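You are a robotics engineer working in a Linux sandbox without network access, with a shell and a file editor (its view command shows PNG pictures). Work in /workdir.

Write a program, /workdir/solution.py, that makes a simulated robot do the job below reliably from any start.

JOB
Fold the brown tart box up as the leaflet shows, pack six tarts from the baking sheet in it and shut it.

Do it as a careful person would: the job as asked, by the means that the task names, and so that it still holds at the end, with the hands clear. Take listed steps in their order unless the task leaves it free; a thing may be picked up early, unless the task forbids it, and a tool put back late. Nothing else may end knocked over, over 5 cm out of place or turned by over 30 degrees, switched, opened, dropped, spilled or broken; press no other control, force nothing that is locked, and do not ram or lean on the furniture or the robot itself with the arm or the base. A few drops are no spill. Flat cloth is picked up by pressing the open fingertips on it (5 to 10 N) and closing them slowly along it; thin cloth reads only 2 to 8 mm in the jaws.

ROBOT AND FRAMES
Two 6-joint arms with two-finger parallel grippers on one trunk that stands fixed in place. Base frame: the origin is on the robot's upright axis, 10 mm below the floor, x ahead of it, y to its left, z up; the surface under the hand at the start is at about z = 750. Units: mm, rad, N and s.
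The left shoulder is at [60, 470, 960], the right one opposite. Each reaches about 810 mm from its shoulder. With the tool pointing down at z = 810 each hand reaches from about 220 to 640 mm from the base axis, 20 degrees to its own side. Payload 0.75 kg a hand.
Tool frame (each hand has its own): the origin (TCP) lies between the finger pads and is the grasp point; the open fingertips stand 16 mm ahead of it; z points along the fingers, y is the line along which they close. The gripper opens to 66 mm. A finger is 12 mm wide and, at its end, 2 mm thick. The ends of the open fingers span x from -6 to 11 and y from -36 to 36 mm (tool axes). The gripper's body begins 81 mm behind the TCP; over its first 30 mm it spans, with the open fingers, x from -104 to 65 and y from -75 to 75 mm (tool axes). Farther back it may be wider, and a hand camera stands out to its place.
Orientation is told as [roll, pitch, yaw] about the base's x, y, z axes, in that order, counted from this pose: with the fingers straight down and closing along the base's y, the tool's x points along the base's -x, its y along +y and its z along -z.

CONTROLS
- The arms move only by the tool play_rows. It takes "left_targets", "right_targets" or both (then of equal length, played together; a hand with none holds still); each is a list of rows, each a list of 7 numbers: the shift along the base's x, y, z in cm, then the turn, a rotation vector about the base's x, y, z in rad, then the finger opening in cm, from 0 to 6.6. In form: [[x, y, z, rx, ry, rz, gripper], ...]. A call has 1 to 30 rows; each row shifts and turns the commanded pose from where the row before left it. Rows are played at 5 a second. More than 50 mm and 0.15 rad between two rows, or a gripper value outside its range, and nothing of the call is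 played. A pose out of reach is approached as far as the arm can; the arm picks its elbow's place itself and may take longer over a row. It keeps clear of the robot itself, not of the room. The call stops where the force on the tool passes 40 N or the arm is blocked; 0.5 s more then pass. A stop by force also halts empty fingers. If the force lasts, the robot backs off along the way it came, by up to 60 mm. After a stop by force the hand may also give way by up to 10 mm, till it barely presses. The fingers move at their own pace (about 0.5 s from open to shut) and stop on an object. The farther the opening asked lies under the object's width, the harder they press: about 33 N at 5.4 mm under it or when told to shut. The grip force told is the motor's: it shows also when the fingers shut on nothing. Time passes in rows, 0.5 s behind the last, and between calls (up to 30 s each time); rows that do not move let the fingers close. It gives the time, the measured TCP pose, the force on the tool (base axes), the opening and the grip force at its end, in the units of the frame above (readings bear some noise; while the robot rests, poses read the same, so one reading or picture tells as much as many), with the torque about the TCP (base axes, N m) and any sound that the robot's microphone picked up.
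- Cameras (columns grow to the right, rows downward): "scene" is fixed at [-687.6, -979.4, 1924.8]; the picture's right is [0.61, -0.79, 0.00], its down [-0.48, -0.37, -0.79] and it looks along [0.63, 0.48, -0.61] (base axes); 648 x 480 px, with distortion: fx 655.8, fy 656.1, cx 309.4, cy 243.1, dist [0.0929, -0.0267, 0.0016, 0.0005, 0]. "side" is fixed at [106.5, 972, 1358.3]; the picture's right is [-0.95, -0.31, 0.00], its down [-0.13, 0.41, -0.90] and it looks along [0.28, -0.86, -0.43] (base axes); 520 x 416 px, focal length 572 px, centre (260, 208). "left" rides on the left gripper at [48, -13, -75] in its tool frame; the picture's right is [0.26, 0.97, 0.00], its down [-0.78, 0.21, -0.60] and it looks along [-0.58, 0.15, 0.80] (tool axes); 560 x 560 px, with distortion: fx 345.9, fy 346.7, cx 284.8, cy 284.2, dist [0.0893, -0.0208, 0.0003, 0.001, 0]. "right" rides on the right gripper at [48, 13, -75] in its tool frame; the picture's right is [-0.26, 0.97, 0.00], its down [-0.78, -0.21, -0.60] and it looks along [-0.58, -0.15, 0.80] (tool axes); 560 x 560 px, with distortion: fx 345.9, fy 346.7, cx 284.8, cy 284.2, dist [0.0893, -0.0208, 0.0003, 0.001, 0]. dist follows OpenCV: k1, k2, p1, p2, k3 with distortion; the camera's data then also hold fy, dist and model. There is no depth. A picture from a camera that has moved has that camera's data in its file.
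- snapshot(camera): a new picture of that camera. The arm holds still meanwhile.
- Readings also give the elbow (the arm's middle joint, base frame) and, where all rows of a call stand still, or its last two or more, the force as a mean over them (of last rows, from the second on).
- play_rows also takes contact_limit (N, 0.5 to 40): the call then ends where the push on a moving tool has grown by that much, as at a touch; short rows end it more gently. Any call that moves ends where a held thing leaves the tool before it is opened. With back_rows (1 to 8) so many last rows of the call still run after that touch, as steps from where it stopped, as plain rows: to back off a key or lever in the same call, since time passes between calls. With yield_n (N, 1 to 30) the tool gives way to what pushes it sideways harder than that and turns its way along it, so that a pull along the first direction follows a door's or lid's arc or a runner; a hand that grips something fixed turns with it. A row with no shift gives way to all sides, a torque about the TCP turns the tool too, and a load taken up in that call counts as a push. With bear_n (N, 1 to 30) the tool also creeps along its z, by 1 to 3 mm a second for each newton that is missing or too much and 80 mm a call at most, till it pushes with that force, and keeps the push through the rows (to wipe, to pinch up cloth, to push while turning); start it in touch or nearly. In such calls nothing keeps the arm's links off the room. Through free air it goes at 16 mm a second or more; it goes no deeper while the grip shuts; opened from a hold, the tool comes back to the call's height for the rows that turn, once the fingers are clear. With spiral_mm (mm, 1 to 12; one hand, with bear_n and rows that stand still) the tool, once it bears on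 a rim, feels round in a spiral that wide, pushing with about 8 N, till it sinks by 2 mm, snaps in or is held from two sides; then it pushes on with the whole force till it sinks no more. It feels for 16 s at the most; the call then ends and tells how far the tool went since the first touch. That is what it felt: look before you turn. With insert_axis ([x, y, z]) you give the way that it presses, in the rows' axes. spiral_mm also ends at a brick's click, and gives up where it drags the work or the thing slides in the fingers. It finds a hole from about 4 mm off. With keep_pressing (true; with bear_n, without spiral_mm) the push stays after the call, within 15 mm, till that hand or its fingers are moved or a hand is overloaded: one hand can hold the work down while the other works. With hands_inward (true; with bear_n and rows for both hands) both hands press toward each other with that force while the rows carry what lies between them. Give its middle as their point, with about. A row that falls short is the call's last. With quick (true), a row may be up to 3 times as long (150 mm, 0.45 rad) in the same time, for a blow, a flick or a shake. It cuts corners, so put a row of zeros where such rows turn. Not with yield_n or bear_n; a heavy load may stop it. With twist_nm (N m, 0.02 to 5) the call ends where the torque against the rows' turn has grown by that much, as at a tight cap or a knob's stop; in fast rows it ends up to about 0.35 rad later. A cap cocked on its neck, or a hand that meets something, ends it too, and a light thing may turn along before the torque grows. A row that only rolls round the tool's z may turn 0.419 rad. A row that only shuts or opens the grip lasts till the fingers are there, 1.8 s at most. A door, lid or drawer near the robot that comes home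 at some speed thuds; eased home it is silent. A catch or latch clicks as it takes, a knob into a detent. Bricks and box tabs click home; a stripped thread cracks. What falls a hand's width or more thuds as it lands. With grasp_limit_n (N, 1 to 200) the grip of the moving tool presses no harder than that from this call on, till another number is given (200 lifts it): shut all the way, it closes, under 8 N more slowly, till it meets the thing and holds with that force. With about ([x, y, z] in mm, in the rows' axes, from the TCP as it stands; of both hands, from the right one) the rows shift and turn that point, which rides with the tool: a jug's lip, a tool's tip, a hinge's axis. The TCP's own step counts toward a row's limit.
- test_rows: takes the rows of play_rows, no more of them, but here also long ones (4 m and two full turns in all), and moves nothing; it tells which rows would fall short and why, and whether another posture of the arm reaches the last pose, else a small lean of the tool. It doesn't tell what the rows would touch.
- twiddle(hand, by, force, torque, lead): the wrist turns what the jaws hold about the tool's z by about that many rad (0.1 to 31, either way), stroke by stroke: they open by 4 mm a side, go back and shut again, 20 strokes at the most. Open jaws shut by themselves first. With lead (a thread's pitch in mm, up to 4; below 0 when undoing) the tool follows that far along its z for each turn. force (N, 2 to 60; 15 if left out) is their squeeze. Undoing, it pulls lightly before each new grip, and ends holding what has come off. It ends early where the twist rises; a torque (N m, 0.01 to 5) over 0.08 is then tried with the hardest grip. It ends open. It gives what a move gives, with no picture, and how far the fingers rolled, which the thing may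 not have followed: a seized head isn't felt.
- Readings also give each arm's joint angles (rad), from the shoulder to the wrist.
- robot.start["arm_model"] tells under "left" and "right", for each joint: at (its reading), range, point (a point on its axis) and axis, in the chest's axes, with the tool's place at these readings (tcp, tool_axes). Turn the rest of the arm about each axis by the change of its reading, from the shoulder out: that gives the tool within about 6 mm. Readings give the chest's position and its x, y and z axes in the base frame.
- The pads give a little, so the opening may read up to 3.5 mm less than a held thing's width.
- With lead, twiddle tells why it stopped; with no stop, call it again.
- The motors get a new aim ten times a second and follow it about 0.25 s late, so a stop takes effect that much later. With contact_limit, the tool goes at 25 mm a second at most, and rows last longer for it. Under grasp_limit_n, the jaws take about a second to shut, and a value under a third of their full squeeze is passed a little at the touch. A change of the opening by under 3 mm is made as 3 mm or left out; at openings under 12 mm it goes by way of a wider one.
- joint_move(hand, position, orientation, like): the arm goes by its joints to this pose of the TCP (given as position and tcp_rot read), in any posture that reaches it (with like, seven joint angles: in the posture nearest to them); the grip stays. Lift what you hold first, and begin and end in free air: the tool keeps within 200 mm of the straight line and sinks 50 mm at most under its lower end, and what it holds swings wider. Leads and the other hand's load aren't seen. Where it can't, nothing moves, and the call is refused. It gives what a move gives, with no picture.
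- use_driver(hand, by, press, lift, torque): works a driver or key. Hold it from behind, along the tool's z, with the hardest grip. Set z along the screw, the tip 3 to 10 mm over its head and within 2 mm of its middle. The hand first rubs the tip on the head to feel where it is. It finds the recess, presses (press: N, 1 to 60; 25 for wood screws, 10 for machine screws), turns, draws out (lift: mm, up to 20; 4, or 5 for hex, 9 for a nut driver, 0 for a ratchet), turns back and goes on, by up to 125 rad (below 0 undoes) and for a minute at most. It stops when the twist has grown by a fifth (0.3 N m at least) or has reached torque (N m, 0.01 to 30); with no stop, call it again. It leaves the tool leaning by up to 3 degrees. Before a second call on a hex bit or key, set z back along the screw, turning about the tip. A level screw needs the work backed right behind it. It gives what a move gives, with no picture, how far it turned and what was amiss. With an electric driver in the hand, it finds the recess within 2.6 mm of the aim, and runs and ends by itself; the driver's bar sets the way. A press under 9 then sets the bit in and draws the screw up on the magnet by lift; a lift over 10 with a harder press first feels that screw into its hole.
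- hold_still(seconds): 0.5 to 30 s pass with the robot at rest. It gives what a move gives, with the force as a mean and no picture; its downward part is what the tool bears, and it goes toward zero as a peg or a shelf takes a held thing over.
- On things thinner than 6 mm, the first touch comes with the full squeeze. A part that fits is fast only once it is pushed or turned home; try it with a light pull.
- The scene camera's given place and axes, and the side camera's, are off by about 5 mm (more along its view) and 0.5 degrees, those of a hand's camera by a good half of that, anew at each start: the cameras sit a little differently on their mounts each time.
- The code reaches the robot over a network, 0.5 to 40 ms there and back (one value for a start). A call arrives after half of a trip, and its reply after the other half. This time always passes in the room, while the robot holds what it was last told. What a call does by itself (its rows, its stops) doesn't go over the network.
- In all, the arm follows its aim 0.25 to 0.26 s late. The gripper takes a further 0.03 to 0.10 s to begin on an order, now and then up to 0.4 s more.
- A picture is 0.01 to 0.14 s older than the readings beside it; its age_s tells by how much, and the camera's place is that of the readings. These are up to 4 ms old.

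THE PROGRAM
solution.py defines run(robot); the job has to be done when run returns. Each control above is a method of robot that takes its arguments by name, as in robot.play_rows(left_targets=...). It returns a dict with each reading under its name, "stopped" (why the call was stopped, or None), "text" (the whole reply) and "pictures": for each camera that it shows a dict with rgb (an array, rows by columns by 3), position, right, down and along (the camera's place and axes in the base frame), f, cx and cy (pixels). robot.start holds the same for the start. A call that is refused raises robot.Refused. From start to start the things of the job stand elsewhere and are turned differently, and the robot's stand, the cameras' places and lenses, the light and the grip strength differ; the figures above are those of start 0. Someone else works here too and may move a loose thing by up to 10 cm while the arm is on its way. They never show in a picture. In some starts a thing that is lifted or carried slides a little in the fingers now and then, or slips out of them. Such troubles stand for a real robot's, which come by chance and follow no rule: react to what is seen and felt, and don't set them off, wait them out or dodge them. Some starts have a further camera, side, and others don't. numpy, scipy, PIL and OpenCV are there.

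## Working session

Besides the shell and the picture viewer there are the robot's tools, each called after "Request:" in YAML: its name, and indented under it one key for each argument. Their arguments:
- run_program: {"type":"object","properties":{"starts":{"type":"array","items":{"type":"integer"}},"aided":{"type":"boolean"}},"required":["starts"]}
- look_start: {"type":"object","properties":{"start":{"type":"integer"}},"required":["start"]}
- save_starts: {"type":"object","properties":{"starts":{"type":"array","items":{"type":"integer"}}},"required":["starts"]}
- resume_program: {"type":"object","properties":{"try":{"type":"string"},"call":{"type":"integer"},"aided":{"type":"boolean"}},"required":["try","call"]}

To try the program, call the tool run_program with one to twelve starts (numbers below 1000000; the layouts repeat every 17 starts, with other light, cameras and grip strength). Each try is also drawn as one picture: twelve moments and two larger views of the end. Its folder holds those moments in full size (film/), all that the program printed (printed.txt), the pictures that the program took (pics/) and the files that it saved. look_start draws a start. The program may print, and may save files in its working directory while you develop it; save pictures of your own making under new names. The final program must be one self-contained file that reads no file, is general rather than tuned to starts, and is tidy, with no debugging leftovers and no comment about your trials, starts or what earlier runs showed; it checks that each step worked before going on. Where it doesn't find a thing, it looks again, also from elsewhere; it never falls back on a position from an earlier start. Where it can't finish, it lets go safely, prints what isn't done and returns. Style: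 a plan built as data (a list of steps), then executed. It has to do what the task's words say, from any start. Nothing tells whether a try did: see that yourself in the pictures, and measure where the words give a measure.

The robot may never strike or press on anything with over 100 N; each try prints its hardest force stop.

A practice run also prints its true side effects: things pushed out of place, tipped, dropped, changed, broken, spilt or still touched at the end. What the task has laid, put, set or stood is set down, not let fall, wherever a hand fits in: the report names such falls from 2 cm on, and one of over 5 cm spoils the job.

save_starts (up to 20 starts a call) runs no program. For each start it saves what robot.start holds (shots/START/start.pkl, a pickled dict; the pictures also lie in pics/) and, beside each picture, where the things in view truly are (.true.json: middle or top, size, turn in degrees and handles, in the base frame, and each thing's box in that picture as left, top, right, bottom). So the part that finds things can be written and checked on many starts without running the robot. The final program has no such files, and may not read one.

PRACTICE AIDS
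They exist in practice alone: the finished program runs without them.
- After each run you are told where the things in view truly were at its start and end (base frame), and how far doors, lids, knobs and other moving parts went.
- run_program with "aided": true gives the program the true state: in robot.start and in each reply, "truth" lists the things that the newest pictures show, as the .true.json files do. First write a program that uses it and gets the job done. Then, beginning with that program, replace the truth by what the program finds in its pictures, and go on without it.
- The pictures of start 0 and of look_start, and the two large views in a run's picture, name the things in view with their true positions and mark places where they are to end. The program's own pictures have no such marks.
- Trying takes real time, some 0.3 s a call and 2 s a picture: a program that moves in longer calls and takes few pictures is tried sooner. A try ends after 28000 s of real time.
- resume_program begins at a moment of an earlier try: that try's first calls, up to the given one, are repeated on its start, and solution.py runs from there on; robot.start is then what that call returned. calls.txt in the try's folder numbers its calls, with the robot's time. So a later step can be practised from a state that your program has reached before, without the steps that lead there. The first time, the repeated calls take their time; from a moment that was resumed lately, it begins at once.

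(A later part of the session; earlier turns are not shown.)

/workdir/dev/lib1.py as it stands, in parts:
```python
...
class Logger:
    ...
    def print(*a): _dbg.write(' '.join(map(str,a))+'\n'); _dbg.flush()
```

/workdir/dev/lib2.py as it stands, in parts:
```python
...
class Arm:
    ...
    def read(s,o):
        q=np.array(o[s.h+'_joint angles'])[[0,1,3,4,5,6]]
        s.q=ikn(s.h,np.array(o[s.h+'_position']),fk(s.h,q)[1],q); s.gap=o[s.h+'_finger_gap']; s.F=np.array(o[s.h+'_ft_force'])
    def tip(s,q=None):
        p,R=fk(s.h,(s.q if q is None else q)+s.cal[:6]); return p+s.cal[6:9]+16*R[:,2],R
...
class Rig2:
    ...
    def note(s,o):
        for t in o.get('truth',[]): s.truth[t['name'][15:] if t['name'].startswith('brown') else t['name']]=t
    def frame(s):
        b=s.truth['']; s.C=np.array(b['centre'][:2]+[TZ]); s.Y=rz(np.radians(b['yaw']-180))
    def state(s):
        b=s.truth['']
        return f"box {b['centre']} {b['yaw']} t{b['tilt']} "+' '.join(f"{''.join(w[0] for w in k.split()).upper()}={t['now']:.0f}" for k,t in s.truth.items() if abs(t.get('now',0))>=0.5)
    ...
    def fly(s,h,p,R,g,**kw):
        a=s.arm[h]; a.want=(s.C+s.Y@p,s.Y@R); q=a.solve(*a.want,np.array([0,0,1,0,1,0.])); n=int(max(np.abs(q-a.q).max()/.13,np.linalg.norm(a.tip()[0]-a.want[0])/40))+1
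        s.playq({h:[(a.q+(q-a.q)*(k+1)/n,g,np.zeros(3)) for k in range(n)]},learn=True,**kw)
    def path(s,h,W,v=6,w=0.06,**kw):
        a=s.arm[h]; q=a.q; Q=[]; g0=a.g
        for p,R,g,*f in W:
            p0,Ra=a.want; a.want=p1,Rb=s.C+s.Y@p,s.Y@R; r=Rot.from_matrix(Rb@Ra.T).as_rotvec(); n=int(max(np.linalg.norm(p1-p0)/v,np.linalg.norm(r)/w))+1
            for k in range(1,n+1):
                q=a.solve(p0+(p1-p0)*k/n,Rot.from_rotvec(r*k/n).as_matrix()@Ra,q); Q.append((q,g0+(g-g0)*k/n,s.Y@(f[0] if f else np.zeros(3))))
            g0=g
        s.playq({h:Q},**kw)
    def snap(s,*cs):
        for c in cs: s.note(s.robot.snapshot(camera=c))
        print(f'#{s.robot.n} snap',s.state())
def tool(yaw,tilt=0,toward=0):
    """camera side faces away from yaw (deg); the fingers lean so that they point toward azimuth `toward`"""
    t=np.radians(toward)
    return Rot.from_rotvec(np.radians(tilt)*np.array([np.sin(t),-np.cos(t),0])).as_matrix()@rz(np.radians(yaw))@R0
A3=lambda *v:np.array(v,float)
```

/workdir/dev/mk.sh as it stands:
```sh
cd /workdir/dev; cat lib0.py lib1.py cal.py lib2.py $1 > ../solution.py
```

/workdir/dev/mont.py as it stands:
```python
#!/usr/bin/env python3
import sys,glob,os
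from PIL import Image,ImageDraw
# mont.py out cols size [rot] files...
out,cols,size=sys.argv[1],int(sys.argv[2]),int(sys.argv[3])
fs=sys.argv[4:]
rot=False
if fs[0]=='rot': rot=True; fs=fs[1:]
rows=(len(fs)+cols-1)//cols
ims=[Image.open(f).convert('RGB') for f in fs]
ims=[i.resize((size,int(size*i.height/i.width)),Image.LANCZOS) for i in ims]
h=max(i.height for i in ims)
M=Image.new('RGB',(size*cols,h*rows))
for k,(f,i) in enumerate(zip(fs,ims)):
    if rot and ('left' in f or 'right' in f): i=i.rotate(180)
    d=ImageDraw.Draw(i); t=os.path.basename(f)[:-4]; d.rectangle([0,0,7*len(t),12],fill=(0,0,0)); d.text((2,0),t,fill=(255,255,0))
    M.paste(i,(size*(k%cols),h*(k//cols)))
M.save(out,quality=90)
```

Request:
run_program:
  starts: [5]
  aided: true

```text
start 5: the program ran to its end; ended at 69 s after 46 calls; force stops 0; side effects: tart box is still touched; picture: runs/005_start5/film.png
truly, at the start (base frame, mm): brown tart box middle [398.0, -130.0, 742.0], turned -178.0 degrees; tart middle [463.0, 313.0, 754.0], turned 78.0 degrees; brown tart box inside top [398.0, -132.0, 743.0], turned -178.0 degrees; tart middle [568.0, 272.0, 754.0], turned 41.0 degrees; tart middle [594.0, 202.0, 754.0], turned -33.0 degrees; tart middle [543.0, 341.0, 754.0], turned 115.0 degrees; tart middle [515.0, 173.0, 754.0], turned -70.0 degrees; tart middle [489.0, 243.0, 754.0], turned 4.0 degrees; brown tart box front wall middle [395.0, -23.0, 742.0], turned to -0.0 degrees (shut 90.0, open 0.0); brown tart box wall top middle [394.0, 6.0, 742.0], turned to -0.0 degrees (shut 90.0, open 0.0); brown tart box inner wall middle [393.0, 34.0, 742.0], turned to -0.0 degrees (shut 90.0, open 0.0); brown tart box right front ear middle [263.0, -27.0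, 742.0], turned to -0.0 degrees (shut 90.0, open 0.0); brown tart box right side middle [266.0, -134.0, 742.0], turned to 0.0 degrees (shut 90.0, open 0.0); baking sheet middle [529.0, 257.0, 745.0], turned 20.0 degrees; brown tart box left front ear middle [527.0, -19.0, 742.0], turned to -0.0 degrees (shut 90.0, open 0.0); brown tart box left side middle [530.0, -126.0, 742.0], turned to 0.0 degrees (shut 90.0, open 0.0)
truly, at the end (base frame, mm): brown tart box middle [402.0, -113.0, 742.0], turned -178.0 degrees; tart middle [463.0, 313.0, 754.0], turned 78.0 degrees; brown tart box inside top [402.0, -114.0, 743.0], turned -178.0 degrees; tart middle [568.0, 272.0, 754.0], turned 41.0 degrees; tart middle [594.0, 202.0, 754.0], turned -33.0 degrees; tart middle [543.0, 341.0, 754.0], turned 115.0 degrees; tart middle [515.0, 173.0, 754.0], turned -70.0 degrees; tart middle [489.0, 243.0, 754.0], turned 4.0 degrees; brown tart box lid flap middle [412.0, -419.0, 742.0], turned to -0.5 degrees (shut 90.0, open 0.0); brown tart box back wall middle [405.0, -220.0, 742.0], turned to 0.0 degrees (shut 90.0, open 0.0); brown tart box front wall middle [398.0, -5.0, 742.0], turned to 0.0 degrees (shut 90.0, open 0.0); brown tart box right side middle [269.0, -117.0, 742.0], turned to 0.1 degrees (shut 90.0, open 0.0); brown tart box left side middle [534.0, -108.0, 742.0], turned to 0.1 degrees (shut 90.0, open 0.0); brown tart box wall top middle [397.0, 24.0, 742.0], turned to -0.0 degrees (shut 90.0, open 0.0); brown tart box lid middle [409.0, -322.0, 742.0], turned to 0.1 degrees (shut 90.0, open 0.0); brown tart box right back ear middle [273.0, -224.0, 742.0], turned to 0.1 degrees (shut 90.0, open 0.0)
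truly, parts that move: brown tart box front wall turns from 90 (shut) to 0 (open) degrees: -0 at the start, -0 to 0.1 on the way, 0 at the end; brown tart box wall top turns from 90 (shut) to 0 (open) degrees: -0 at the start, -0 to -0 on the way, -0 at the end; brown tart box inner wall turns from 90 (shut) to 0 (open) degrees: -0 at the start, -0 to -0 on the way, -0 at the end; brown tart box right front ear turns from 90 (shut) to 0 (open) degrees: -0 at the start, -0 to -0 on the way, -0 at the end; brown tart box right side turns from 90 (shut) to 0 (open) degrees: 0 at the start, 0 to 0.1 on the way, 0.1 at the end; brown tart box left front ear turns from 90 (shut) to 0 (open) degrees: -0 at the start, -0 to -0 on the way, -0 at the end; brown tart box left side turns from 90 (shut) to 0 (open) degrees: 0 at the start, 0 to 0.1 on the way, 0.1 at the end; brown tart box back wall turns from 90 (shut) to 0 (open) degrees: -0 at the start, -0 to 0.8 on the way, 0 at the end
```

```bash
cd /workdir; cat $(ls -d runs/* | tail -1)/dbg.txt | tr -s ' '
```

```text
#3 r [ -2.3 -99.2 193.3] e [-2.3 0.8 -6.7] F [9. 5. 0.] g 65.9 0.0 box [398.0, -130.0, 742.0] -178.0 t0 
#4 r [ 56.9 -251.6 116.9] e [-3.1 -1.6 -3.1] F [ 2. -1. 3.] g 65.9 0.0 box [398.0, -130.0, 742.0] -178.0 t0 
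#5 r [-50.7 -2.3 218.8] e [-0.7 -2.3 -1.2] F [ 1. -0. -5.] g 65.9 0.1 box [398.0, -130.0, 742.0] -178.0 t0 
#6 r [ 1.7 -199.7 101.9] e [1.7 0.3 1.9] F [ 9. 1. -2.] g 65.9 0.1 box [398.0, -130.0, 742.0] -178.0 t0 
#7 l [ -7. 298.8 190.2] e [-7. -1.2 -9.8] F [ 0. -1. 3.] g 65.9 0.0 box [398.0, -130.0, 742.0] -178.0 t0 
#8 l [ 64.1 152.3 120.7] e [4.1 2.3 0.7] F [-8. 7. 0.] g 65.9 0.0 box [398.0, -130.0, 742.0] -178.0 t0 
#9 l [-46.5 251.8 218.6] e [ 3.5 1.8 -1.4] F [ 6. -8. -1.] g 65.9 0.0 box [398.0, -130.0, 742.0] -178.0 t0 
#10 l [ -0.1 51.4 100.5] e [-0.1 1.4 0.5] F [-7. 9. 1.] g 65.9 0.1 box [398.0, -130.0, 742.0] -178.0 t0 
#11 l [ 3.1 -0.1 40. ] e [ 3.1 -0.1 0. ] F [-2. 5. 2.] g 39.9 0.1 box [398.0, -130.0, 742.0] -178.0 t0 
#12 l [ 0.8 0.1 11.7] e [ 0.8 0.1 -0.3] F [-7. 11. 4.] g 39.9 0.0 box [398.0, -130.0, 742.0] -178.0 t0 
#13 l [1. 0.4 7.5] e [1. 0.4 4.5] F [-5. 8. 17.] g 39.9 0.0 box [399.0, -131.0, 742.0] -178.0 t0 
#15 snap box [399.0, -131.0, 742.0] -178.0 t0 
#16 r [ -2.2 -344.2 39.6] e [-2.2 0.8 -0.4] F [-7. 3. 3.] g 0.0 24.7 box [399.0, -131.0, 742.0] -178.0 t0 
#17 r [ -0.6 -345. 9.3] e [-0.6 -0. -0.7] F [-6. 2. 4.] g 0.0 24.2 box [399.0, -131.0, 742.0] -178.0 t0 
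#18 r [ -2. -346.5 -1. ] e [-2. -1.5 -2. ] F [-6. -1. 9.] g 0.0 24.5 box [399.0, -131.0, 742.0] -178.0 t0 
#19 r [ -0.9 -338.7 -1. ] e [-0.9 -3.7 -2. ] F [ 6. -4. -6.] g 0.0 24.7 box [399.0, -131.0, 742.0] -178.0 t0 
#20 r [ -1. -332.7 -1.2] e [-1. -2.7 -2.2] F [ 6. -4. -7.] g 0.0 24.6 box [399.0, -132.0, 742.0] -178.0 t0 
#21 r [ -0.9 -330.1 -0.9] e [-0.9 -5.1 -1.9] F [ 6. -5. -5.] g 0.0 25.0 box [399.0, -132.0, 742.0] -178.0 t0 
#22 r [ 0.2 -330.1 -1. ] e [ 0.2 -10.1 -2. ] F [ 7. -8. -1.] g 0.0 25.4 box [399.0, -132.0, 742.0] -178.0 t0 
#23 r [ 0.1 -330. -1.1] e [ 0.1 -15. -2.1] F [ 7. -11. -0.] g 0.0 24.2 box [399.0, -132.0, 742.0] -178.0 t0 
#24 r [ 1.1 -330. -0.9] e [ 1.1 -20. -1.9] F [ 6. -12. -1.] g 0.0 24.2 box [399.0, -132.0, 742.0] -178.0 t0 
#25 r [ 2.3 -330. -0.9] e [ 2.3 -25. -1.9] F [ 6. -15. -0.] g 0.0 24.8 box [399.0, -132.0, 742.0] -178.0 t0 
#27 snap box [399.0, -132.0, 742.0] -178.0 t0 
#28 r [ 3.6 -329.6 5. ] e [ 3.6 -24.6 -0. ] F [ 6. -15. -6.] g 0.0 24.5 box [399.0, -131.0, 742.0] -178.0 t0 L=1 LF=2
#29 r [ 3.3 -329.6 9.5] e [ 3.3 -24.6 -0.5] F [ 3. -13. -6.] g 0.0 24.6 box [399.0, -131.0, 742.0] -178.0 t0 L=2 LF=2
#30 r [ 3.5 -329.4 14.8] e [ 3.5 -24.4 -0.2] F [ 5. -14. -6.] g 0.0 24.4 box [399.0, -131.0, 742.0] -178.0 t0 BW=0 L=3 LF=2
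#31 r [ 3.6 -328.8 20.6] e [ 3.6 -23.8 0.6] F [ 6. -14. -5.] g 0.0 24.7 box [399.0, -131.0, 742.0] -178.0 t0 BW=1 L=4 LF=3
#33 snap box [399.0, -131.0, 742.0] -178.0 t0 BW=1 L=4 LF=3
#34 r [ 5.6 -328.4 20.4] e [ 5.6 -33.4 0.4] F [ 6. -20. -4.] g 0.0 24.6 box [399.0, -131.0, 742.0] -178.0 t0 L=4 LF=5
#35 r [ 8.3 -322.5 21.7] e [ 8.3 -37.5 1.7] F [ 5. -22. -3.] g 0.0 24.4 box [400.0, -125.0, 742.0] -178.0 t0 L=4 LF=9
#36 r [ 10.1 -310.2 22.4] e [ 10.1 -35.2 2.4] F [ 6. -20. -2.] g 0.0 24.9 box [401.0, -113.0, 742.0] -178.0 t0 L=4 LF=11
#38 snap box [401.0, -113.0, 742.0] -178.0 t0 L=4 LF=11
#39 r [ 0.4 -344. 18.6] e [ 0.4 1. -1.4] F [-7. 4. 4.] g 0.0 25.3 box [401.0, -112.0, 742.0] -178.0 t0 LF=-0
#41 snap box [401.0, -112.0, 742.0] -178.0 t0 LF=-0
box [401.0, -112.0, 742.0] -178.0 t0 LF=-0
box [401.0, -112.0, 742.0] -178.0 t0 LF=-0
box [402.0, -113.0, 742.0] -178.0 t0 LF=-0
#46 snap box [402.0, -113.0, 742.0] -178.0 t0 LF=-0
```

```bash
cd /workdir/dev && cat > e5.py <<'E'
KEY=398; TZ=740.3
def pinch(r,h,crease,az,L,yaw,angles,inside=4,press=8):
    r.frame()
    u=A3(np.cos(np.radians(az)),np.sin(np.radians(az)),0); A=A3(*crease,3)-inside*u
    def at(t,g,dz=0,f=0):
        e=u*np.cos(np.radians(t))+A3(0,0,np.sin(np.radians(t)))
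        return (A+e*g/2+A3(0,0,dz+2*np.sin(np.radians(t))),tool(yaw,t,az),g,A3(0,0,-f))
    G=L+inside
    r.fly(h,*at(-3,G+10,70)[:3]); r.path(h,[at(-3,G+10,8)]); r.path(h,[at(-3,G+10,0,press)],v=3)
    r.snap('scene')
    r.path(h,[at(-3,G-1.5,0,press)]*4)
    for t in angles: r.path(h,[at(t,G-1.5,0,press)])
    r.snap(h,'scene')
    r.path(h,[at(t,66,0,press)]*4)
    r.note(r.robot.hold_still(seconds=3)); print(r.state())
    r.snap(h,'scene')
    p,R,g,f=at(t,66,5); r.path(h,[(p,R,g),(p-50*R[:,2],R,g),(p-50*R[:,2]+[0,0,50],R,g)],v=12)
def run(robot):
    robot=Logger(robot); r=Rig2(robot); r.frame()
    for p,y,t in (([0,-100,200],0,10),([60,-250,120],30,30),([-50,0,220],-20,0),([-100,-250,250],10,20)):
        r.fly('right',A3(*p),tool(y,t,90),66,quiet=True)
    pinch(r,'right',(106.4,0),0,51.2,90,(10,20,30,40,50,60))
    pinch(r,'right',(-106.4,0),180,51.2,90,(15,30,45))
    pinch(r,'right',(102,-225),0,43,90,(15,30,45,60))
    pinch(r,'right',(0,-285.6),-90,42.4,0,(15,30,45,60))
E
sh mk.sh e5.py; cat > last.sh <<'E'
cd /workdir; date; cat $(ls -d runs/* | tail -1)/dbg.txt | tr -s ' ' | sed 's/\.0,/,/g; s/\.0\]/]/g; s/\. / /g; s/\.\]/]/g; s/\[ /[/g'
E
```

```text
(no output)
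```

Request:
run_program:
  starts: [5]
  aided: true

```text
start 5: the program ran to its end; ended at 104 s after 71 calls; force stops 0; side effects: tart box lid is still touched; picture: runs/006_start5/film.png
truly, at the start (base frame, mm): brown tart box middle [398.0, -130.0, 742.0], turned -178.0 degrees; tart middle [463.0, 313.0, 754.0], turned 78.0 degrees; brown tart box inside top [398.0, -132.0, 743.0], turned -178.0 degrees; tart middle [568.0, 272.0, 754.0], turned 41.0 degrees; tart middle [594.0, 202.0, 754.0], turned -33.0 degrees; tart middle [543.0, 341.0, 754.0], turned 115.0 degrees; tart middle [515.0, 173.0, 754.0], turned -70.0 degrees; tart middle [489.0, 243.0, 754.0], turned 4.0 degrees; brown tart box front wall middle [395.0, -23.0, 742.0], turned to -0.0 degrees (shut 90.0, open 0.0); brown tart box wall top middle [394.0, 6.0, 742.0], turned to -0.0 degrees (shut 90.0, open 0.0); brown tart box inner wall middle [393.0, 34.0, 742.0], turned to -0.0 degrees (shut 90.0, open 0.0); brown tart box right front ear middle [263.0, -27.0, 742.0], turned to -0.0 degrees (shut 90.0, open 0.0); brown tart box right side middle [266.0, -134.0, 742.0], turned to 0.0 degrees (shut 90.0, open 0.0); baking sheet middle [529.0, 257.0, 745.0], turned 20.0 degrees; brown tart box left front ear middle [527.0, -19.0, 742.0], turned to -0.0 degrees (shut 90.0, open 0.0); brown tart box left side middle [530.0, -126.0, 742.0], turned to 0.0 degrees (shut 90.0, open 0.0)
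truly, at the end (base frame, mm): brown tart box middle [359.0, -94.0, 774.0], turned -178.0 degrees; tart middle [463.0, 313.0, 754.0], turned 78.0 degrees; brown tart box inside top [359.0, -95.0, 776.0], turned -178.0 degrees; tart middle [568.0, 272.0, 754.0], turned 41.0 degrees; tart middle [594.0, 202.0, 754.0], turned -33.0 degrees; tart middle [543.0, 341.0, 754.0], turned 115.0 degrees; tart middle [515.0, 173.0, 754.0], turned -70.0 degrees; tart middle [489.0, 243.0, 754.0], turned 4.0 degrees; brown tart box lid flap middle [368.0, -396.0, 826.0], turned to 0.1 degrees (shut 90.0, open 0.0); brown tart box lid middle [365.0, -300.0, 810.0], turned to -0.0 degrees (shut 90.0, open 0.0); brown tart box right lid wing middle [244.0, -307.0, 810.0], turned to 0.3 degrees (shut 90.0, open 0.0); brown tart box left lid wing middle [487.0, -299.0, 811.0], turned to 1.4 degrees (shut 90.0, open 0.0); brown tart box back wall middle [362.0, -200.0, 792.0], turned to 0.0 degrees (shut 90.0, open 0.0); brown tart box right back ear middle [231.0, -203.0, 792.0], turned to 0.4 degrees (shut 90.0, open 0.0); brown tart box left back ear middle [494.0, -195.0, 794.0], turned to 1.0 degrees (shut 90.0, open 0.0); baking sheet middle [529.0, 257.0, 745.0], turned 20.0 degrees
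truly, parts that move: brown tart box front wall turns from 90 (shut) to 0 (open) degrees: -0 at the start, -0 to -0 on the way, 0 at the end; brown tart box wall top turns from 90 (shut) to 0 (open) degrees: -0 at the start, -0 to -0 on the way, 0 at the end; brown tart box inner wall turns from 90 (shut) to 0 (open) degrees: -0 at the start, -0 to -0 on the way, 0 at the end; brown tart box right front ear turns from 90 (shut) to 0 (open) degrees: -0 at the start, -0 to -0 on the way, 0 at the end; brown tart box right side turns from 90 (shut) to 0 (open) degrees: 0 at the start, 0 to 0.1 on the way, 0.1 at the end; brown tart box left front ear turns from 90 (shut) to 0 (open) degrees: -0 at the start, -0 to -0 on the way, 0 at the end; brown tart box left side turns from 90 (shut) to 0 (open) degrees: 0 at the start, 0 to 0.1 on the way, 0.1 at the end; brown tart box back wall turns from 90 (shut) to 0 (open) degrees: -0 at the start, -0 to -0 on the way, 0 at the end
```

```bash
cd /workdir && sh dev/last.sh; R=$(ls -d runs/* | tail -1); dev/mont.py pics/a.jpg 4 480 $(ls $R/pics/*.png | tail -n +6 | head -8)
```

```text
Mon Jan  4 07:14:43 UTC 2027
#7 r [133.3 0.2 70 ] e [-1.7 0.2 -1.2] F [-14 -8 0] g 65.9 0.0 box [398, -130, 742] -178.0 t0 
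#8 r [134 -1.2 6.2] e [-1 -1.2 -3 ] F [3 1 3] g 65.9 0.1 box [398, -130, 742] -178.0 t0 
#9 r [134.8 -2.2 1 ] e [-0.2 -2.2 -0.2] F [-13 -8 13] g 64.9 0.1 box [398, -130, 742] -178.0 t0 
#10 snap box [398, -130, 742] -178.0 t0 
#11 r [131.4 -4.4 0.8] e [2.2 -4.4 -0.7] F [18 10 -1] g 53.5 0.1 box [395, -132, 742] -178.0 t0 
#12 r [129.4 -5.4 6.8] e [0.6 -5.4 -1.2] F [13 9 0] g 53.5 0.0 box [395, -132, 742] -178.0 t0 
#13 r [127.1 -5.2 11.5] e [-0.5 -5.2 -1.4] F [11 7 1] g 53.3 0.0 box [394, -133, 742] -178.0 t0 
#14 r [124.7 -5.2 16.1] e [-0.9 -5.2 -1.3] F [6 4 -2] g 53.5 0.1 box [394, -133, 742] -178.0 t0 
#15 r [121.8 -5.3 20.2] e [-1.2 -5.3 -1.3] F [5 4 2] g 53.3 0.1 box [394, -133, 742] -178.0 t0 
#16 r [118.1 -4.6 23.3] e [-1.6 -4.6 -1.8] F [-1 -2 14] g 52.5 0.0 box [394, -133, 742] -178.0 t0 
#17 r [114.1 -4.4 25.8] e [-1.7 -4.4 -2.2] F [-0 -0 15] g 52.3 0.1 box [394, -133, 742] -178.0 t0 
#19 snap box [394, -133, 742] -178.0 t0 
#20 r [118.3 -4.1 31.6] e [-0.6 -4.1 -1.7] F [-2 -1 2] g 65.3 0.0 box [394, -132, 742] -178.0 t0 
box [394, -132, 742] -178.0 t0 
#23 snap box [394, -132, 742] -178.0 t0 
#24 r [74.7 -2.5 112 ] e [-0.9 -2.5 -1.3] F [6 7 -6] g 65.9 0.0 box [394, -132, 742] -178.0 t0 
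#25 r [-135.2 -2.3 71.1] e [-0.3 -2.3 -0.1] F [3 8 -4] g 65.9 0.0 box [394, -132, 742] -178.0 t0 
#26 r [-136 -1.2 9 ] e [-1 -1.2 -0.2] F [1 3 3] g 65.9 0.1 box [394, -132, 742] -178.0 t0 
#27 r [-137.8 -4.1 0.5] e [-2.9 -4.1 -0.7] F [-0 -1 13] g 65.7 0.0 box [395, -132, 742] -178.0 t0 
#28 snap box [395, -132, 742] -178.0 t0 
#29 r [-130.4 -0 0.4] e [-1.2 -0 -1.1] F [-6 -9 10] g 53.3 0.1 box [396, -128, 742] -178.0 t0 
#30 r [-129.4 -0.6 8.8] e [-1.1 -0.6 -1.6] F [-7 -5 5] g 53.3 0.1 box [396, -128, 742] -178.0 t0 
#31 r [-126.5 -0.9 15.4] e [-0.9 -0.9 -2 ] F [-9 -6 9] g 52.7 0.1 box [396, -128, 742] -178.0 t0 
#32 r [-122.1 -0.9 20.9] e [-0.7 -0.9 -2.5] F [-9 -4 11] g 52.5 0.1 box [396, -128, 742] -178.0 t0 
#34 snap box [396, -128, 742] -178.0 t0 
#35 r [-124.5 -1.6 25.6] e [1.2 -1.6 -2.2] F [7 9 1] g 65.5 0.0 box [399, -129, 742] -178.0 t0 
box [399, -129, 742] -178.0 t0 
#38 snap box [399, -129, 742] -178.0 t0 
#39 r [-88.6 0.8 120 ] e [1.8 0.8 1.9] F [2 1 -5] g 65.9 0.1 box [399, -129, 742] -178.0 t0 
#40 r [126.1 -228.8 70.6] e [-0.4 -3.8 -0.8] F [12 2 -3] g 56.9 0.1 box [399, -129, 742] -178.0 t0 
#41 r [123.5 -224.6 8.5] e [-2.9 0.4 -0.9] F [-1 -0 3] g 56.9 0.0 box [399, -129, 742] -178.0 t0 
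#42 r [123.4 -226.7 0.5] e [-3.1 -1.7 -0.9] F [-14 -3 11] g 56.1 0.0 box [399, -129, 742] -178.0 t0 
#43 snap box [399, -129, 742] -178.0 t0 
#44 r [119.5 -226.7 0.2] e [-1.2 -1.7 -1.5] F [13 1 -3] g 44.9 0.0 box [397, -128, 742] -179.0 t0 
#45 r [115.8 -227.5 7.6] e [-4.1 -2.5 -1.8] F [10 2 -2] g 44.9 0.0 box [397, -128, 742] -179.0 t0 
#46 r [113.4 -227.8 13.3] e [-4.3 -2.8 -2.1] F [6 2 -2] g 44.9 0.1 box [397, -128, 742] -179.0 t0 
#47 r [110.1 -227 18 ] e [-4 -2 -2.5] F [-0 -0 12] g 44.3 0.1 box [397, -128, 742] -179.0 t0 
#48 r [105.9 -226.8 21.5] e [-3.5 -1.8 -2.9] F [0 0 13] g 43.9 0.1 box [397, -128, 742] -179.0 t0 
#50 snap box [397, -128, 742] -179.0 t0 
#51 r [110.9 -226.4 30.3] e [-3.6 -1.4 -3 ] F [-2 0 -2] g 65.3 0.2 box [396, -129, 742] -179.0 t0 
box [396, -129, 742] -179.0 t0 
#54 snap box [396, -129, 742] -179.0 t0 
#55 r [68.4 -226.7 112.6] e [-2.8 -1.7 -0.7] F [3 2 -7] g 65.9 0.1 box [365, -133, 742] -179.0 t0 LBE=1 LLW=1
#56 r [0.7 -309.7 74 ] e [0.7 0.1 2.5] F [-1 1 -7] g 55.9 0.1 box [365, -133, 742] -179.0 t0 LBE=1 LLW=1
#57 r [-0.9 -309.3 9.9] e [-0.9 0.5 0.4] F [1 -0 5] g 55.9 0.1 box [365, -133, 742] -179.0 t0 LBE=1 LLW=1
#58 r [-1.9 -310 -0.2] e [-1.9 -0.2 -1.6] F [-1 0 3] g 55.9 0.0 box [365, -133, 742] -179.0 t0 LBE=1 LLW=1
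#59 snap box [365, -133, 742] -179.0 t0 LBE=1 LLW=1
#60 r [-1.7 -306.1 0.4] e [-1.7 -2.1 -1.3] F [3 0 -5] g 44.9 0.0 box [365, -134, 742] -179.0 t0 LBE=1 LLW=1
#61 r [-3.5 -304.1 7.3] e [-3.5 -0.8 -2.1] F [-7 -2 5] g 44.7 0.0 box [365, -133, 742] -179.0 t0 LBE=1 LLW=1
#62 r [-3.7 -301.8 12.9] e [-3.7 -0.7 -2.3] F [-6 -3 6] g 44.3 0.1 box [365, -133, 742] -179.0 t0 LBE=1 LLW=1
#63 r [-3.5 -297.6 17.7] e [-3.5 -0.1 -2.6] F [-4 -5 11] g 43.9 0.1 box [365, -133, 742] -179.0 t0 LBE=1 LLW=1
#64 r [-3.2 -293 21.4] e [-3.2 -0.2 -2.8] F [-2 -4 14] g 43.5 0.0 box [365, -133, 742] -179.0 t0 LBE=1 LLW=1
#66 snap box [365, -133, 742] -179.0 t0 LBE=1 LLW=1
#67 r [-3.4 -297.5 30.3] e [-3.4 0.6 -3 ] F [7 3 -1] g 65.1 0.1 box [363, -132, 742] -179.0 t0 LBE=1 LLW=1
box [363, -132, 742] -179.0 t0 LBE=1 LLW=1
#70 snap box [363, -132, 742] -179.0 t0 LBE=1 LLW=1
#71 r [-2.9 -254.9 111.4] e [-2.9 -0.1 -2 ] F [6 5 -6] g 65.7 0.3 box [359, -94, 774] -178.0 t10 LBE=1 LLW=1
```

View /workdir/pics/a.jpg

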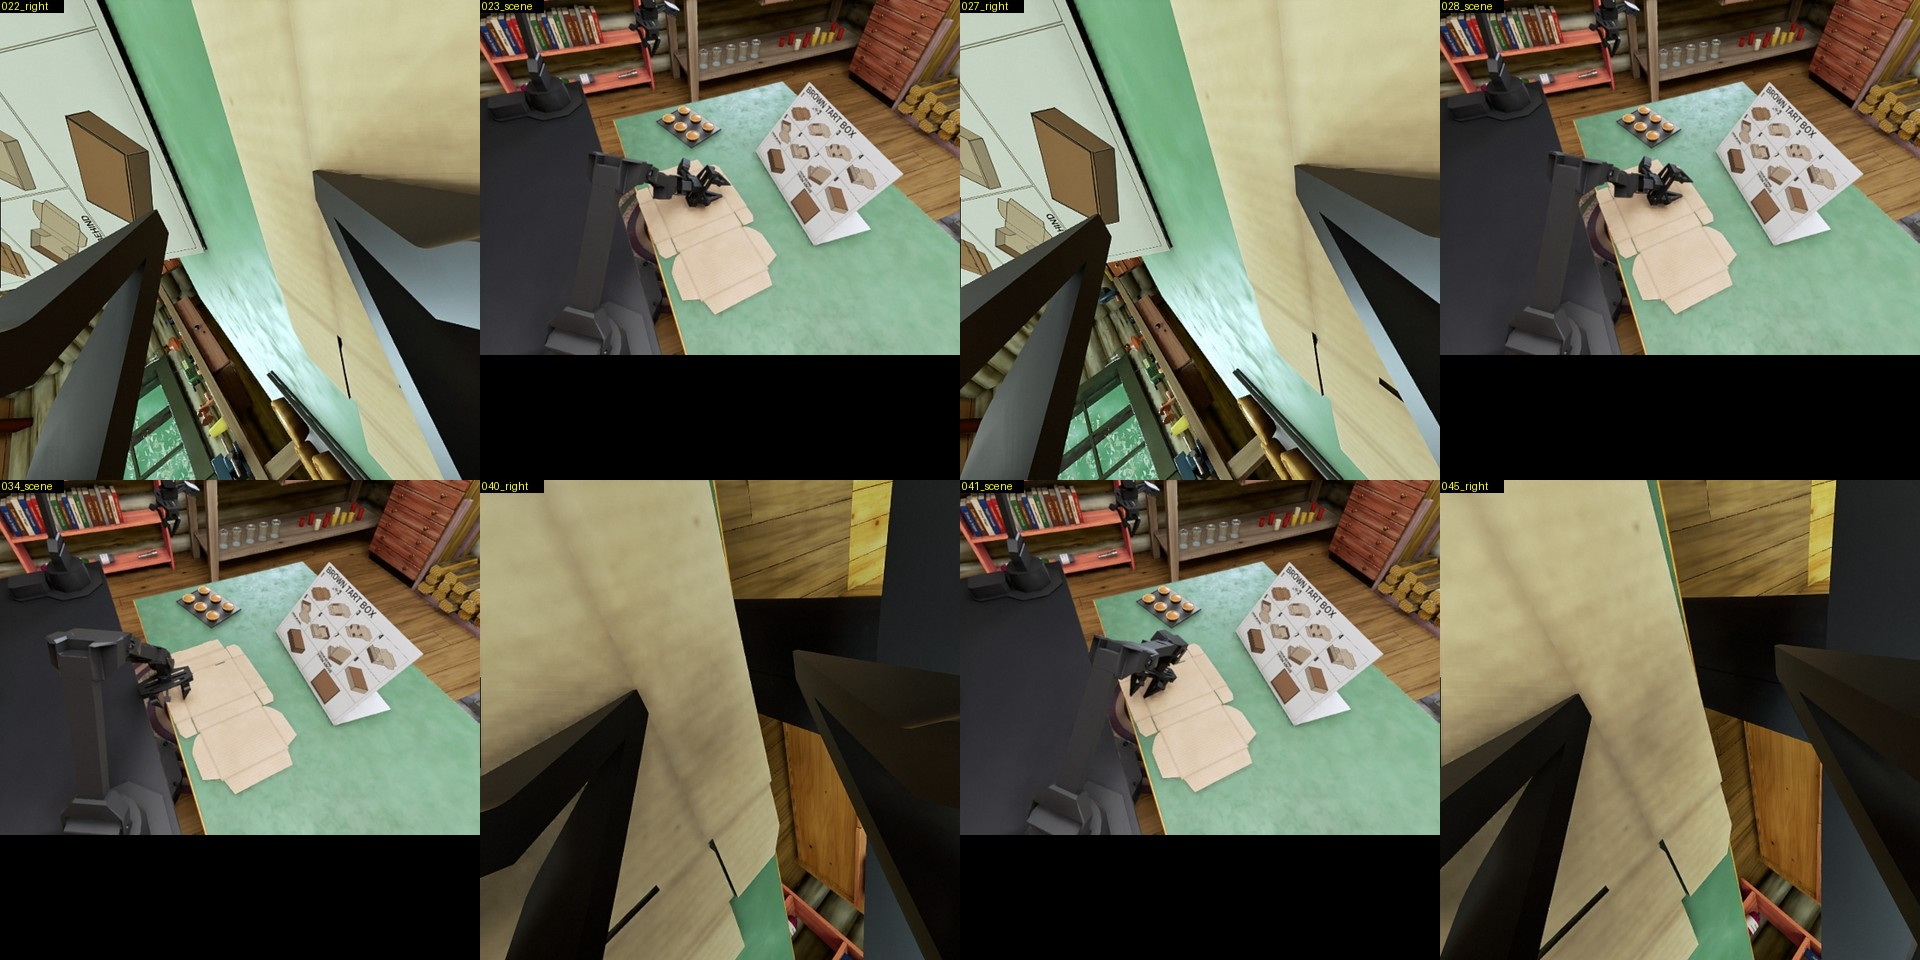

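```bash
cd /workdir && R=$(ls -d runs/* | tail -1); python3 -c "
from PIL import Image
im=Image.open('$R/film.png'); im.crop((0,600,640,1000)).save('pics/e1.png'); im.crop((760,600,1160,1000)).save('pics/e2.png')"; dev/mont.py pics/a.jpg 4 480 $(ls $R/pics/*right.png | tail -n 2) pics/e1.png pics/e2.png
```

```text
(no output)
```

View /workdir/pics/a.jpg

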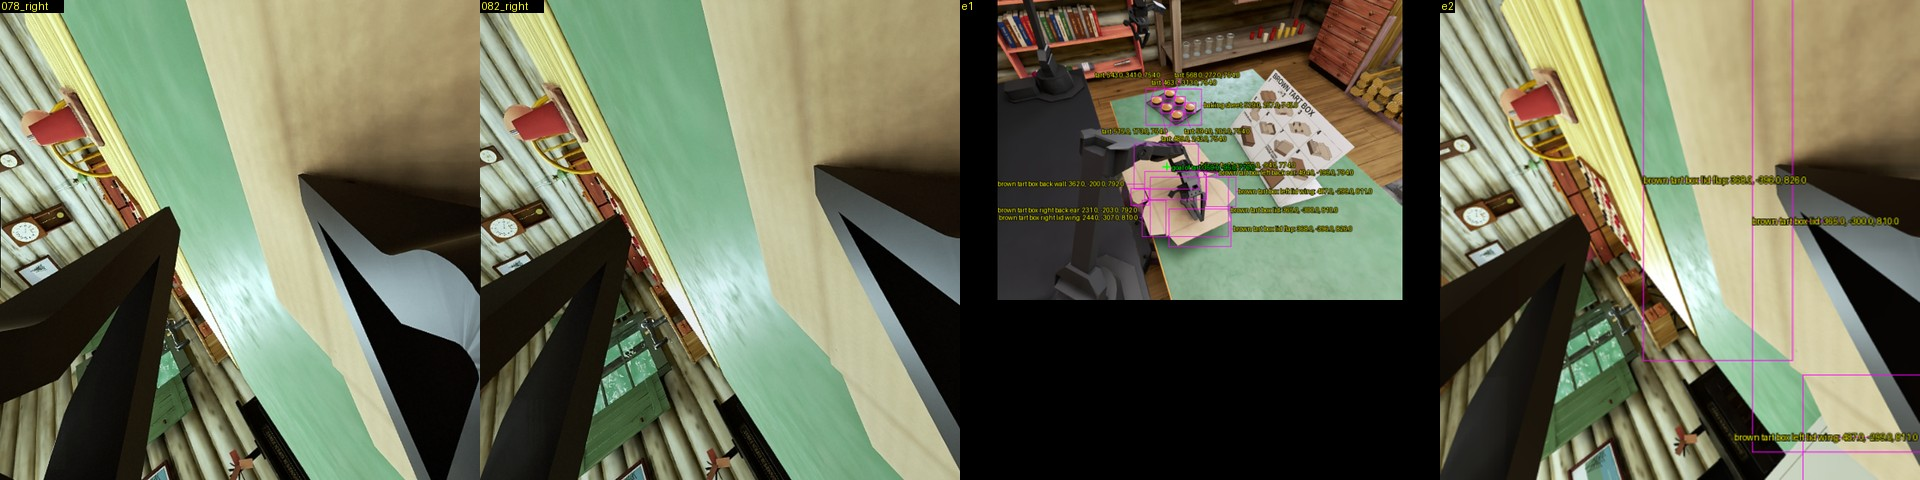

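```bash
cd /workdir/dev && cat > e6.py <<'E'
KEY=398; TZ=740.3
def pinch(r,h,crease,az,L,yaw,angles,inside=10,press=14,lim=None):
    r.frame()
    u=A3(np.cos(np.radians(az)),np.sin(np.radians(az)),0); A=A3(*crease,3)-inside*u
    def at(t,g,dz=0,f=0):
        e=u*np.cos(np.radians(t))+A3(0,0,np.sin(np.radians(t)))
        return (A+e*g/2+A3(0,0,dz),tool(yaw,t,az),g,A3(0,0,-f))
    G=L+inside+4
    r.fly(h,*at(-2,G,70)[:3],quiet=True); r.path(h,[at(-2,G,8)],quiet=True); r.path(h,[at(-2,G,0,press)],v=3)
    a=r.arm[h]
    def grip(g,**kw):
        o=r.robot.play_rows(**{h+'_targets':[[0]*6+[g/10]]*3},**kw); r.note(o); a.read(o); a.g=g
        print('grip',g,((a.tip()[0]-r.C)@r.Y).round(1),a.F@r.Y,a.gap,o[h+'_gripper_force'],r.state())
    if lim: grip(G-14,grasp_limit_n=lim)
    else:
        for g in (G-3.1,G-6.2,G-9.3): grip(g)
    A=A+u*(G-a.gap)/2; G=a.gap
    r.snap(h)
    for t in angles:
        p,R,g,f=at(t,G,0,press); r.path(h,[(p,R,a.g,f)])
    r.snap(h)
    r.path(h,[at(t,66,0,4)]*4,grasp_limit_n=200)
    r.note(r.robot.hold_still(seconds=3)); print(r.state())
    p,R,g,f=at(t,66,5); r.path(h,[(p,R,g),(p-50*R[:,2],R,g),(p-50*R[:,2]+[0,0,50],R,g)],v=12)
def run(robot):
    robot=Logger(robot); r=Rig2(robot); r.frame()
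    for p,y,t in (([0,-100,200],0,10),([60,-250,120],30,30),([-50,0,220],-20,0),([-100,-250,250],10,20)):
        r.fly('right',A3(*p),tool(y,t,90),66,quiet=True)
    pinch(r,'right',(106.4,0),0,51.2,90,(3,8,15,25,35,45))
    pinch(r,'right',(102,-225),0,43,90,(3,8,15,25,35),lim=6)
    pinch(r,'right',(0,-285.6),-90,42.4,0,(3,8,15,25,35),lim=10)
E
sh mk.sh e6.py
```

```text
(no output)
```

Request:
run_program:
  starts: [5]
  aided: true

```text
start 5: the program ran to its end; ended at 95 s after 51 calls; force stops 0; side effects: none; picture: runs/007_start5/film.png
truly, at the start (base frame, mm): brown tart box middle [398.0, -130.0, 742.0], turned -178.0 degrees; tart middle [463.0, 313.0, 754.0], turned 78.0 degrees; brown tart box inside top [398.0, -132.0, 743.0], turned -178.0 degrees; tart middle [568.0, 272.0, 754.0], turned 41.0 degrees; tart middle [594.0, 202.0, 754.0], turned -33.0 degrees; tart middle [543.0, 341.0, 754.0], turned 115.0 degrees; tart middle [515.0, 173.0, 754.0], turned -70.0 degrees; tart middle [489.0, 243.0, 754.0], turned 4.0 degrees; brown tart box front wall middle [395.0, -23.0, 742.0], turned to -0.0 degrees (shut 90.0, open 0.0); brown tart box wall top middle [394.0, 6.0, 742.0], turned to -0.0 degrees (shut 90.0, open 0.0); brown tart box inner wall middle [393.0, 34.0, 742.0], turned to -0.0 degrees (shut 90.0, open 0.0); brown tart box right front ear middle [263.0, -27.0, 742.0], turned to -0.0 degrees (shut 90.0, open 0.0); brown tart box right side middle [266.0, -134.0, 742.0], turned to 0.0 degrees (shut 90.0, open 0.0); baking sheet middle [529.0, 257.0, 745.0], turned 20.0 degrees; brown tart box left front ear middle [527.0, -19.0, 742.0], turned to -0.0 degrees (shut 90.0, open 0.0); brown tart box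 left side middle [530.0, -126.0, 742.0], turned to 0.0 degrees (shut 90.0, open 0.0)
truly, at the end (base frame, mm): brown tart box middle [403.0, -123.0, 742.0], turned -178.0 degrees; tart middle [463.0, 313.0, 754.0], turned 78.0 degrees; brown tart box inside top [403.0, -125.0, 743.0], turned -178.0 degrees; tart middle [568.0, 272.0, 754.0], turned 41.0 degrees; tart middle [594.0, 202.0, 754.0], turned -33.0 degrees; tart middle [543.0, 341.0, 754.0], turned 115.0 degrees; tart middle [515.0, 173.0, 754.0], turned -70.0 degrees; tart middle [489.0, 243.0, 754.0], turned 4.0 degrees; brown tart box lid flap middle [412.0, -430.0, 742.0], turned to 1.4 degrees (shut 90.0, open 0.0); brown tart box lid middle [409.0, -332.0, 742.0], turned to 0.0 degrees (shut 90.0, open 0.0); brown tart box left lid wing middle [531.0, -332.0, 742.0], turned to 0.1 degrees (shut 90.0, open 0.0); brown tart box right lid wing middle [288.0, -339.0, 742.0], turned to 0.1 degrees (shut 90.0, open 0.0); brown tart box back wall middle [406.0, -230.0, 742.0], turned to -0.0 degrees (shut 90.0, open 0.0); brown tart box left back ear middle [538.0, -226.0, 742.0], turned to 0.0 degrees (shut 90.0, open 0.0); brown tart box right back ear middle [274.0, -233.0, 742.0], turned to 0.0 degrees (shut 90.0, open 0.0); baking sheet middle [529.0, 257.0, 745.0], turned 20.0 degrees
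truly, parts that move: brown tart box front wall turns from 90 (shut) to 0 (open) degrees: -0 at the start, -0 to -0 on the way, 0 at the end; brown tart box wall top turns from 90 (shut) to 0 (open) degrees: -0 at the start, -0 to -0 on the way, -0 at the end; brown tart box inner wall turns from 90 (shut) to 0 (open) degrees: -0 at the start, -0 to -0 on the way, -0 at the end; brown tart box right front ear turns from 90 (shut) to 0 (open) degrees: -0 at the start, -0 to -0 on the way, -0 at the end; brown tart box right side turns from 90 (shut) to 0 (open) degrees: 0 at the start, 0 to 0 on the way, 0 at the end; brown tart box left front ear turns from 90 (shut) to 0 (open) degrees: -0 at the start, -0 to -0 on the way, 0 at the end; brown tart box left side turns from 90 (shut) to 0 (open) degrees: 0 at the start, 0 to 11.2 on the way, 0 at the end; brown tart box back wall turns from 90 (shut) to 0 (open) degrees: -0 at the start, -0.1 to -0 on the way, -0 at the end
```

```bash
cd /workdir && sh dev/last.sh; R=$(ls -d runs/* | tail -1); dev/mont.py pics/a.jpg 6 320 $(ls $R/pics/*.png | tail -n +5 | head -8)
```

```text
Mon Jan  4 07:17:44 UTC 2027
#9 r [130.1 -3.5 0.8] e [1.1 -3.5 -1 ] F [-6 -5 21] g 65.9 0.1 box [398, -130, 742] -178.0 t0 
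grip 62.1 [129.2 -3.5 0.7] [-4.53 -3.74 22.4 ] 62.6 2.3 box [398, -130, 742] -178.0 t0 
grip 59.0 [128.9 -3.3 0.6] [5.85 4.3 22.5 ] 60.5 6.1 box [399, -130, 742] -178.0 t0 
grip 55.900000000000006 [128.8 -3.2 0.7] [-11.57 -7.5 21.4 ] 60.3 13.2 box [399, -130, 742] -178.0 t0 
#13 snap box [399, -130, 742] -178.0 t0 
#14 r [128.7 -3.1 3.3] e [-0.2 -3.1 -1.2] F [14 9 6] g 58.2 6.2 box [398, -130, 742] -178.0 t0 LS=6
#15 r [128.3 -3.2 6 ] e [-0.4 -3.2 -1.2] F [13 9 4] g 57.8 5.4 box [398, -130, 742] -178.0 t0 LS=11
#16 r [126.4 -4.3 9.3] e [-1.6 -4.3 -1.5] F [11 7 5] g 55.6 0.1 box [398, -130, 742] -178.0 t0 
#17 r [124.8 -4.7 13.8] e [-1.4 -4.7 -1.9] F [10 6 5] g 55.4 0.1 box [398, -130, 742] -178.0 t0 
#18 r [122.2 -4.8 18.2] e [-1.3 -4.8 -2.1] F [9 7 5] g 55.2 0.0 box [398, -130, 742] -178.0 t0 
#19 r [118.2 -5 22.1] e [-1.9 -5 -2.2] F [-1 -1 20] g 54.6 0.0 box [397, -131, 742] -178.0 t0 
#20 snap box [397, -131, 742] -178.0 t0 
#21 r [124.9 -0.3 26.3] e [2.7 -0.3 -0.1] F [-8 -7 10] g 65.1 0.0 box [400, -128, 742] -178.0 t0 
box [401, -128, 742] -178.0 t0 
#23 r [88.8 -1.3 117.8] e [1.9 -1.3 1.1] F [1 1 -6] g 65.5 0.1 box [400, -128, 742] -178.0 t0 
#26 r [117.1 -228.4 -0.4] e [-3.4 -3.4 -2.4] F [0 0 18] g 57.1 1.0 box [400, -128, 742] -178.0 t0 
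grip 43 [116.9 -228.4 -0.4] [0.09 -0.4 20 ] 56.1 6.3 box [400, -128, 742] -178.0 t0 
#28 snap box [400, -128, 742] -178.0 t0 
#29 r [116.8 -228.2 2.4] e [-3.7 -3.2 -2 ] F [8 2 5] g 55.9 5.5 box [400, -128, 742] -178.0 t0 LLW=6
#30 r [114.8 -228.2 4.6] e [-5.4 -3.2 -2.3] F [3 0 5] g 46.2 0.6 box [402, -128, 742] -178.0 t0 
#31 r [114.2 -228.3 7 ] e [-5.3 -3.3 -3.2] F [8 1 2] g 42.8 0.0 box [402, -129, 742] -178.0 t0 
#32 r [112.8 -228.5 10.7] e [-5 -3.5 -4.1] F [8 3 0] g 42.6 0.0 box [402, -129, 742] -178.0 t0 
#33 r [111.6 -228 14 ] e [-3.9 -3 -5.1] F [4 2 0] g 43.0 0.1 box [402, -129, 742] -178.0 t0 
#34 snap box [402, -129, 742] -178.0 t0 
#35 r [115.1 -229 20.9] e [-4.4 -4 -1 ] F [-1 -2 -1] g 65.9 0.1 box [400, -128, 742] -178.0 t0 
box [400, -128, 742] -178.0 t0 
#37 r [94 -224.9 120.3] e [3.2 0.1 2.5] F [-1 -1 -6] g 65.9 0.0 box [399, -128, 742] -178.0 t0 
#40 r [-4.9 -304.2 -0.2] e [-4.9 -0.4 -2.2] F [-2 1 14] g 55.9 0.0 box [399, -128, 742] -178.0 t0 
grip 42.4 [-4.6 -306.7 -0.2] [-2.36 -1.82 15 ] 46.4 7.9 box [400, -130, 742] -178.0 t0 
#42 snap box [400, -130, 742] -178.0 t0 
#43 r [-4 -303.6 1.6] e [-4 0.2 -2.6] F [-1 -0 -4] g 43.5 0.1 box [402, -125, 742] -179.0 t0 LF=1
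#44 r [-3.8 -303.4 3.5] e [-3.8 0.1 -2.7] F [-8 -2 10] g 43.3 0.1 box [402, -125, 742] -179.0 t0 LF=1
#45 r [-4 -303.1 6.3] e [-4 -0 -2.7] F [-9 -2 10] g 43.0 0.2 box [402, -125, 742] -179.0 t0 LF=1
#46 r [-4.1 -301.6 9.7] e [-4.1 0 -3.1] F [-8 -4 12] g 42.6 0.0 box [402, -125, 742] -179.0 t0 LF=1
#47 r [-3.9 -299.6 12.9] e [-3.9 0 -3.4] F [-9 -5 15] g 42.0 0.1 box [402, -125, 742] -179.0 t0 LF=1
#48 snap box [402, -125, 742] -179.0 t0 LF=1
#49 r [0.3 -305.7 20.6] e [0.3 1.9 -1.3] F [7 3 -5] g 65.9 0.2 box [403, -123, 742] -178.0 t0 LF=1
box [403, -123, 742] -178.0 t0 LF=1
#51 r [3.4 -280.3 121.4] e [3.4 -1.3 3.5] F [-0 -0 -6] g 65.9 0.0 box [403, -123, 742] -178.0 t0 LF=1
```

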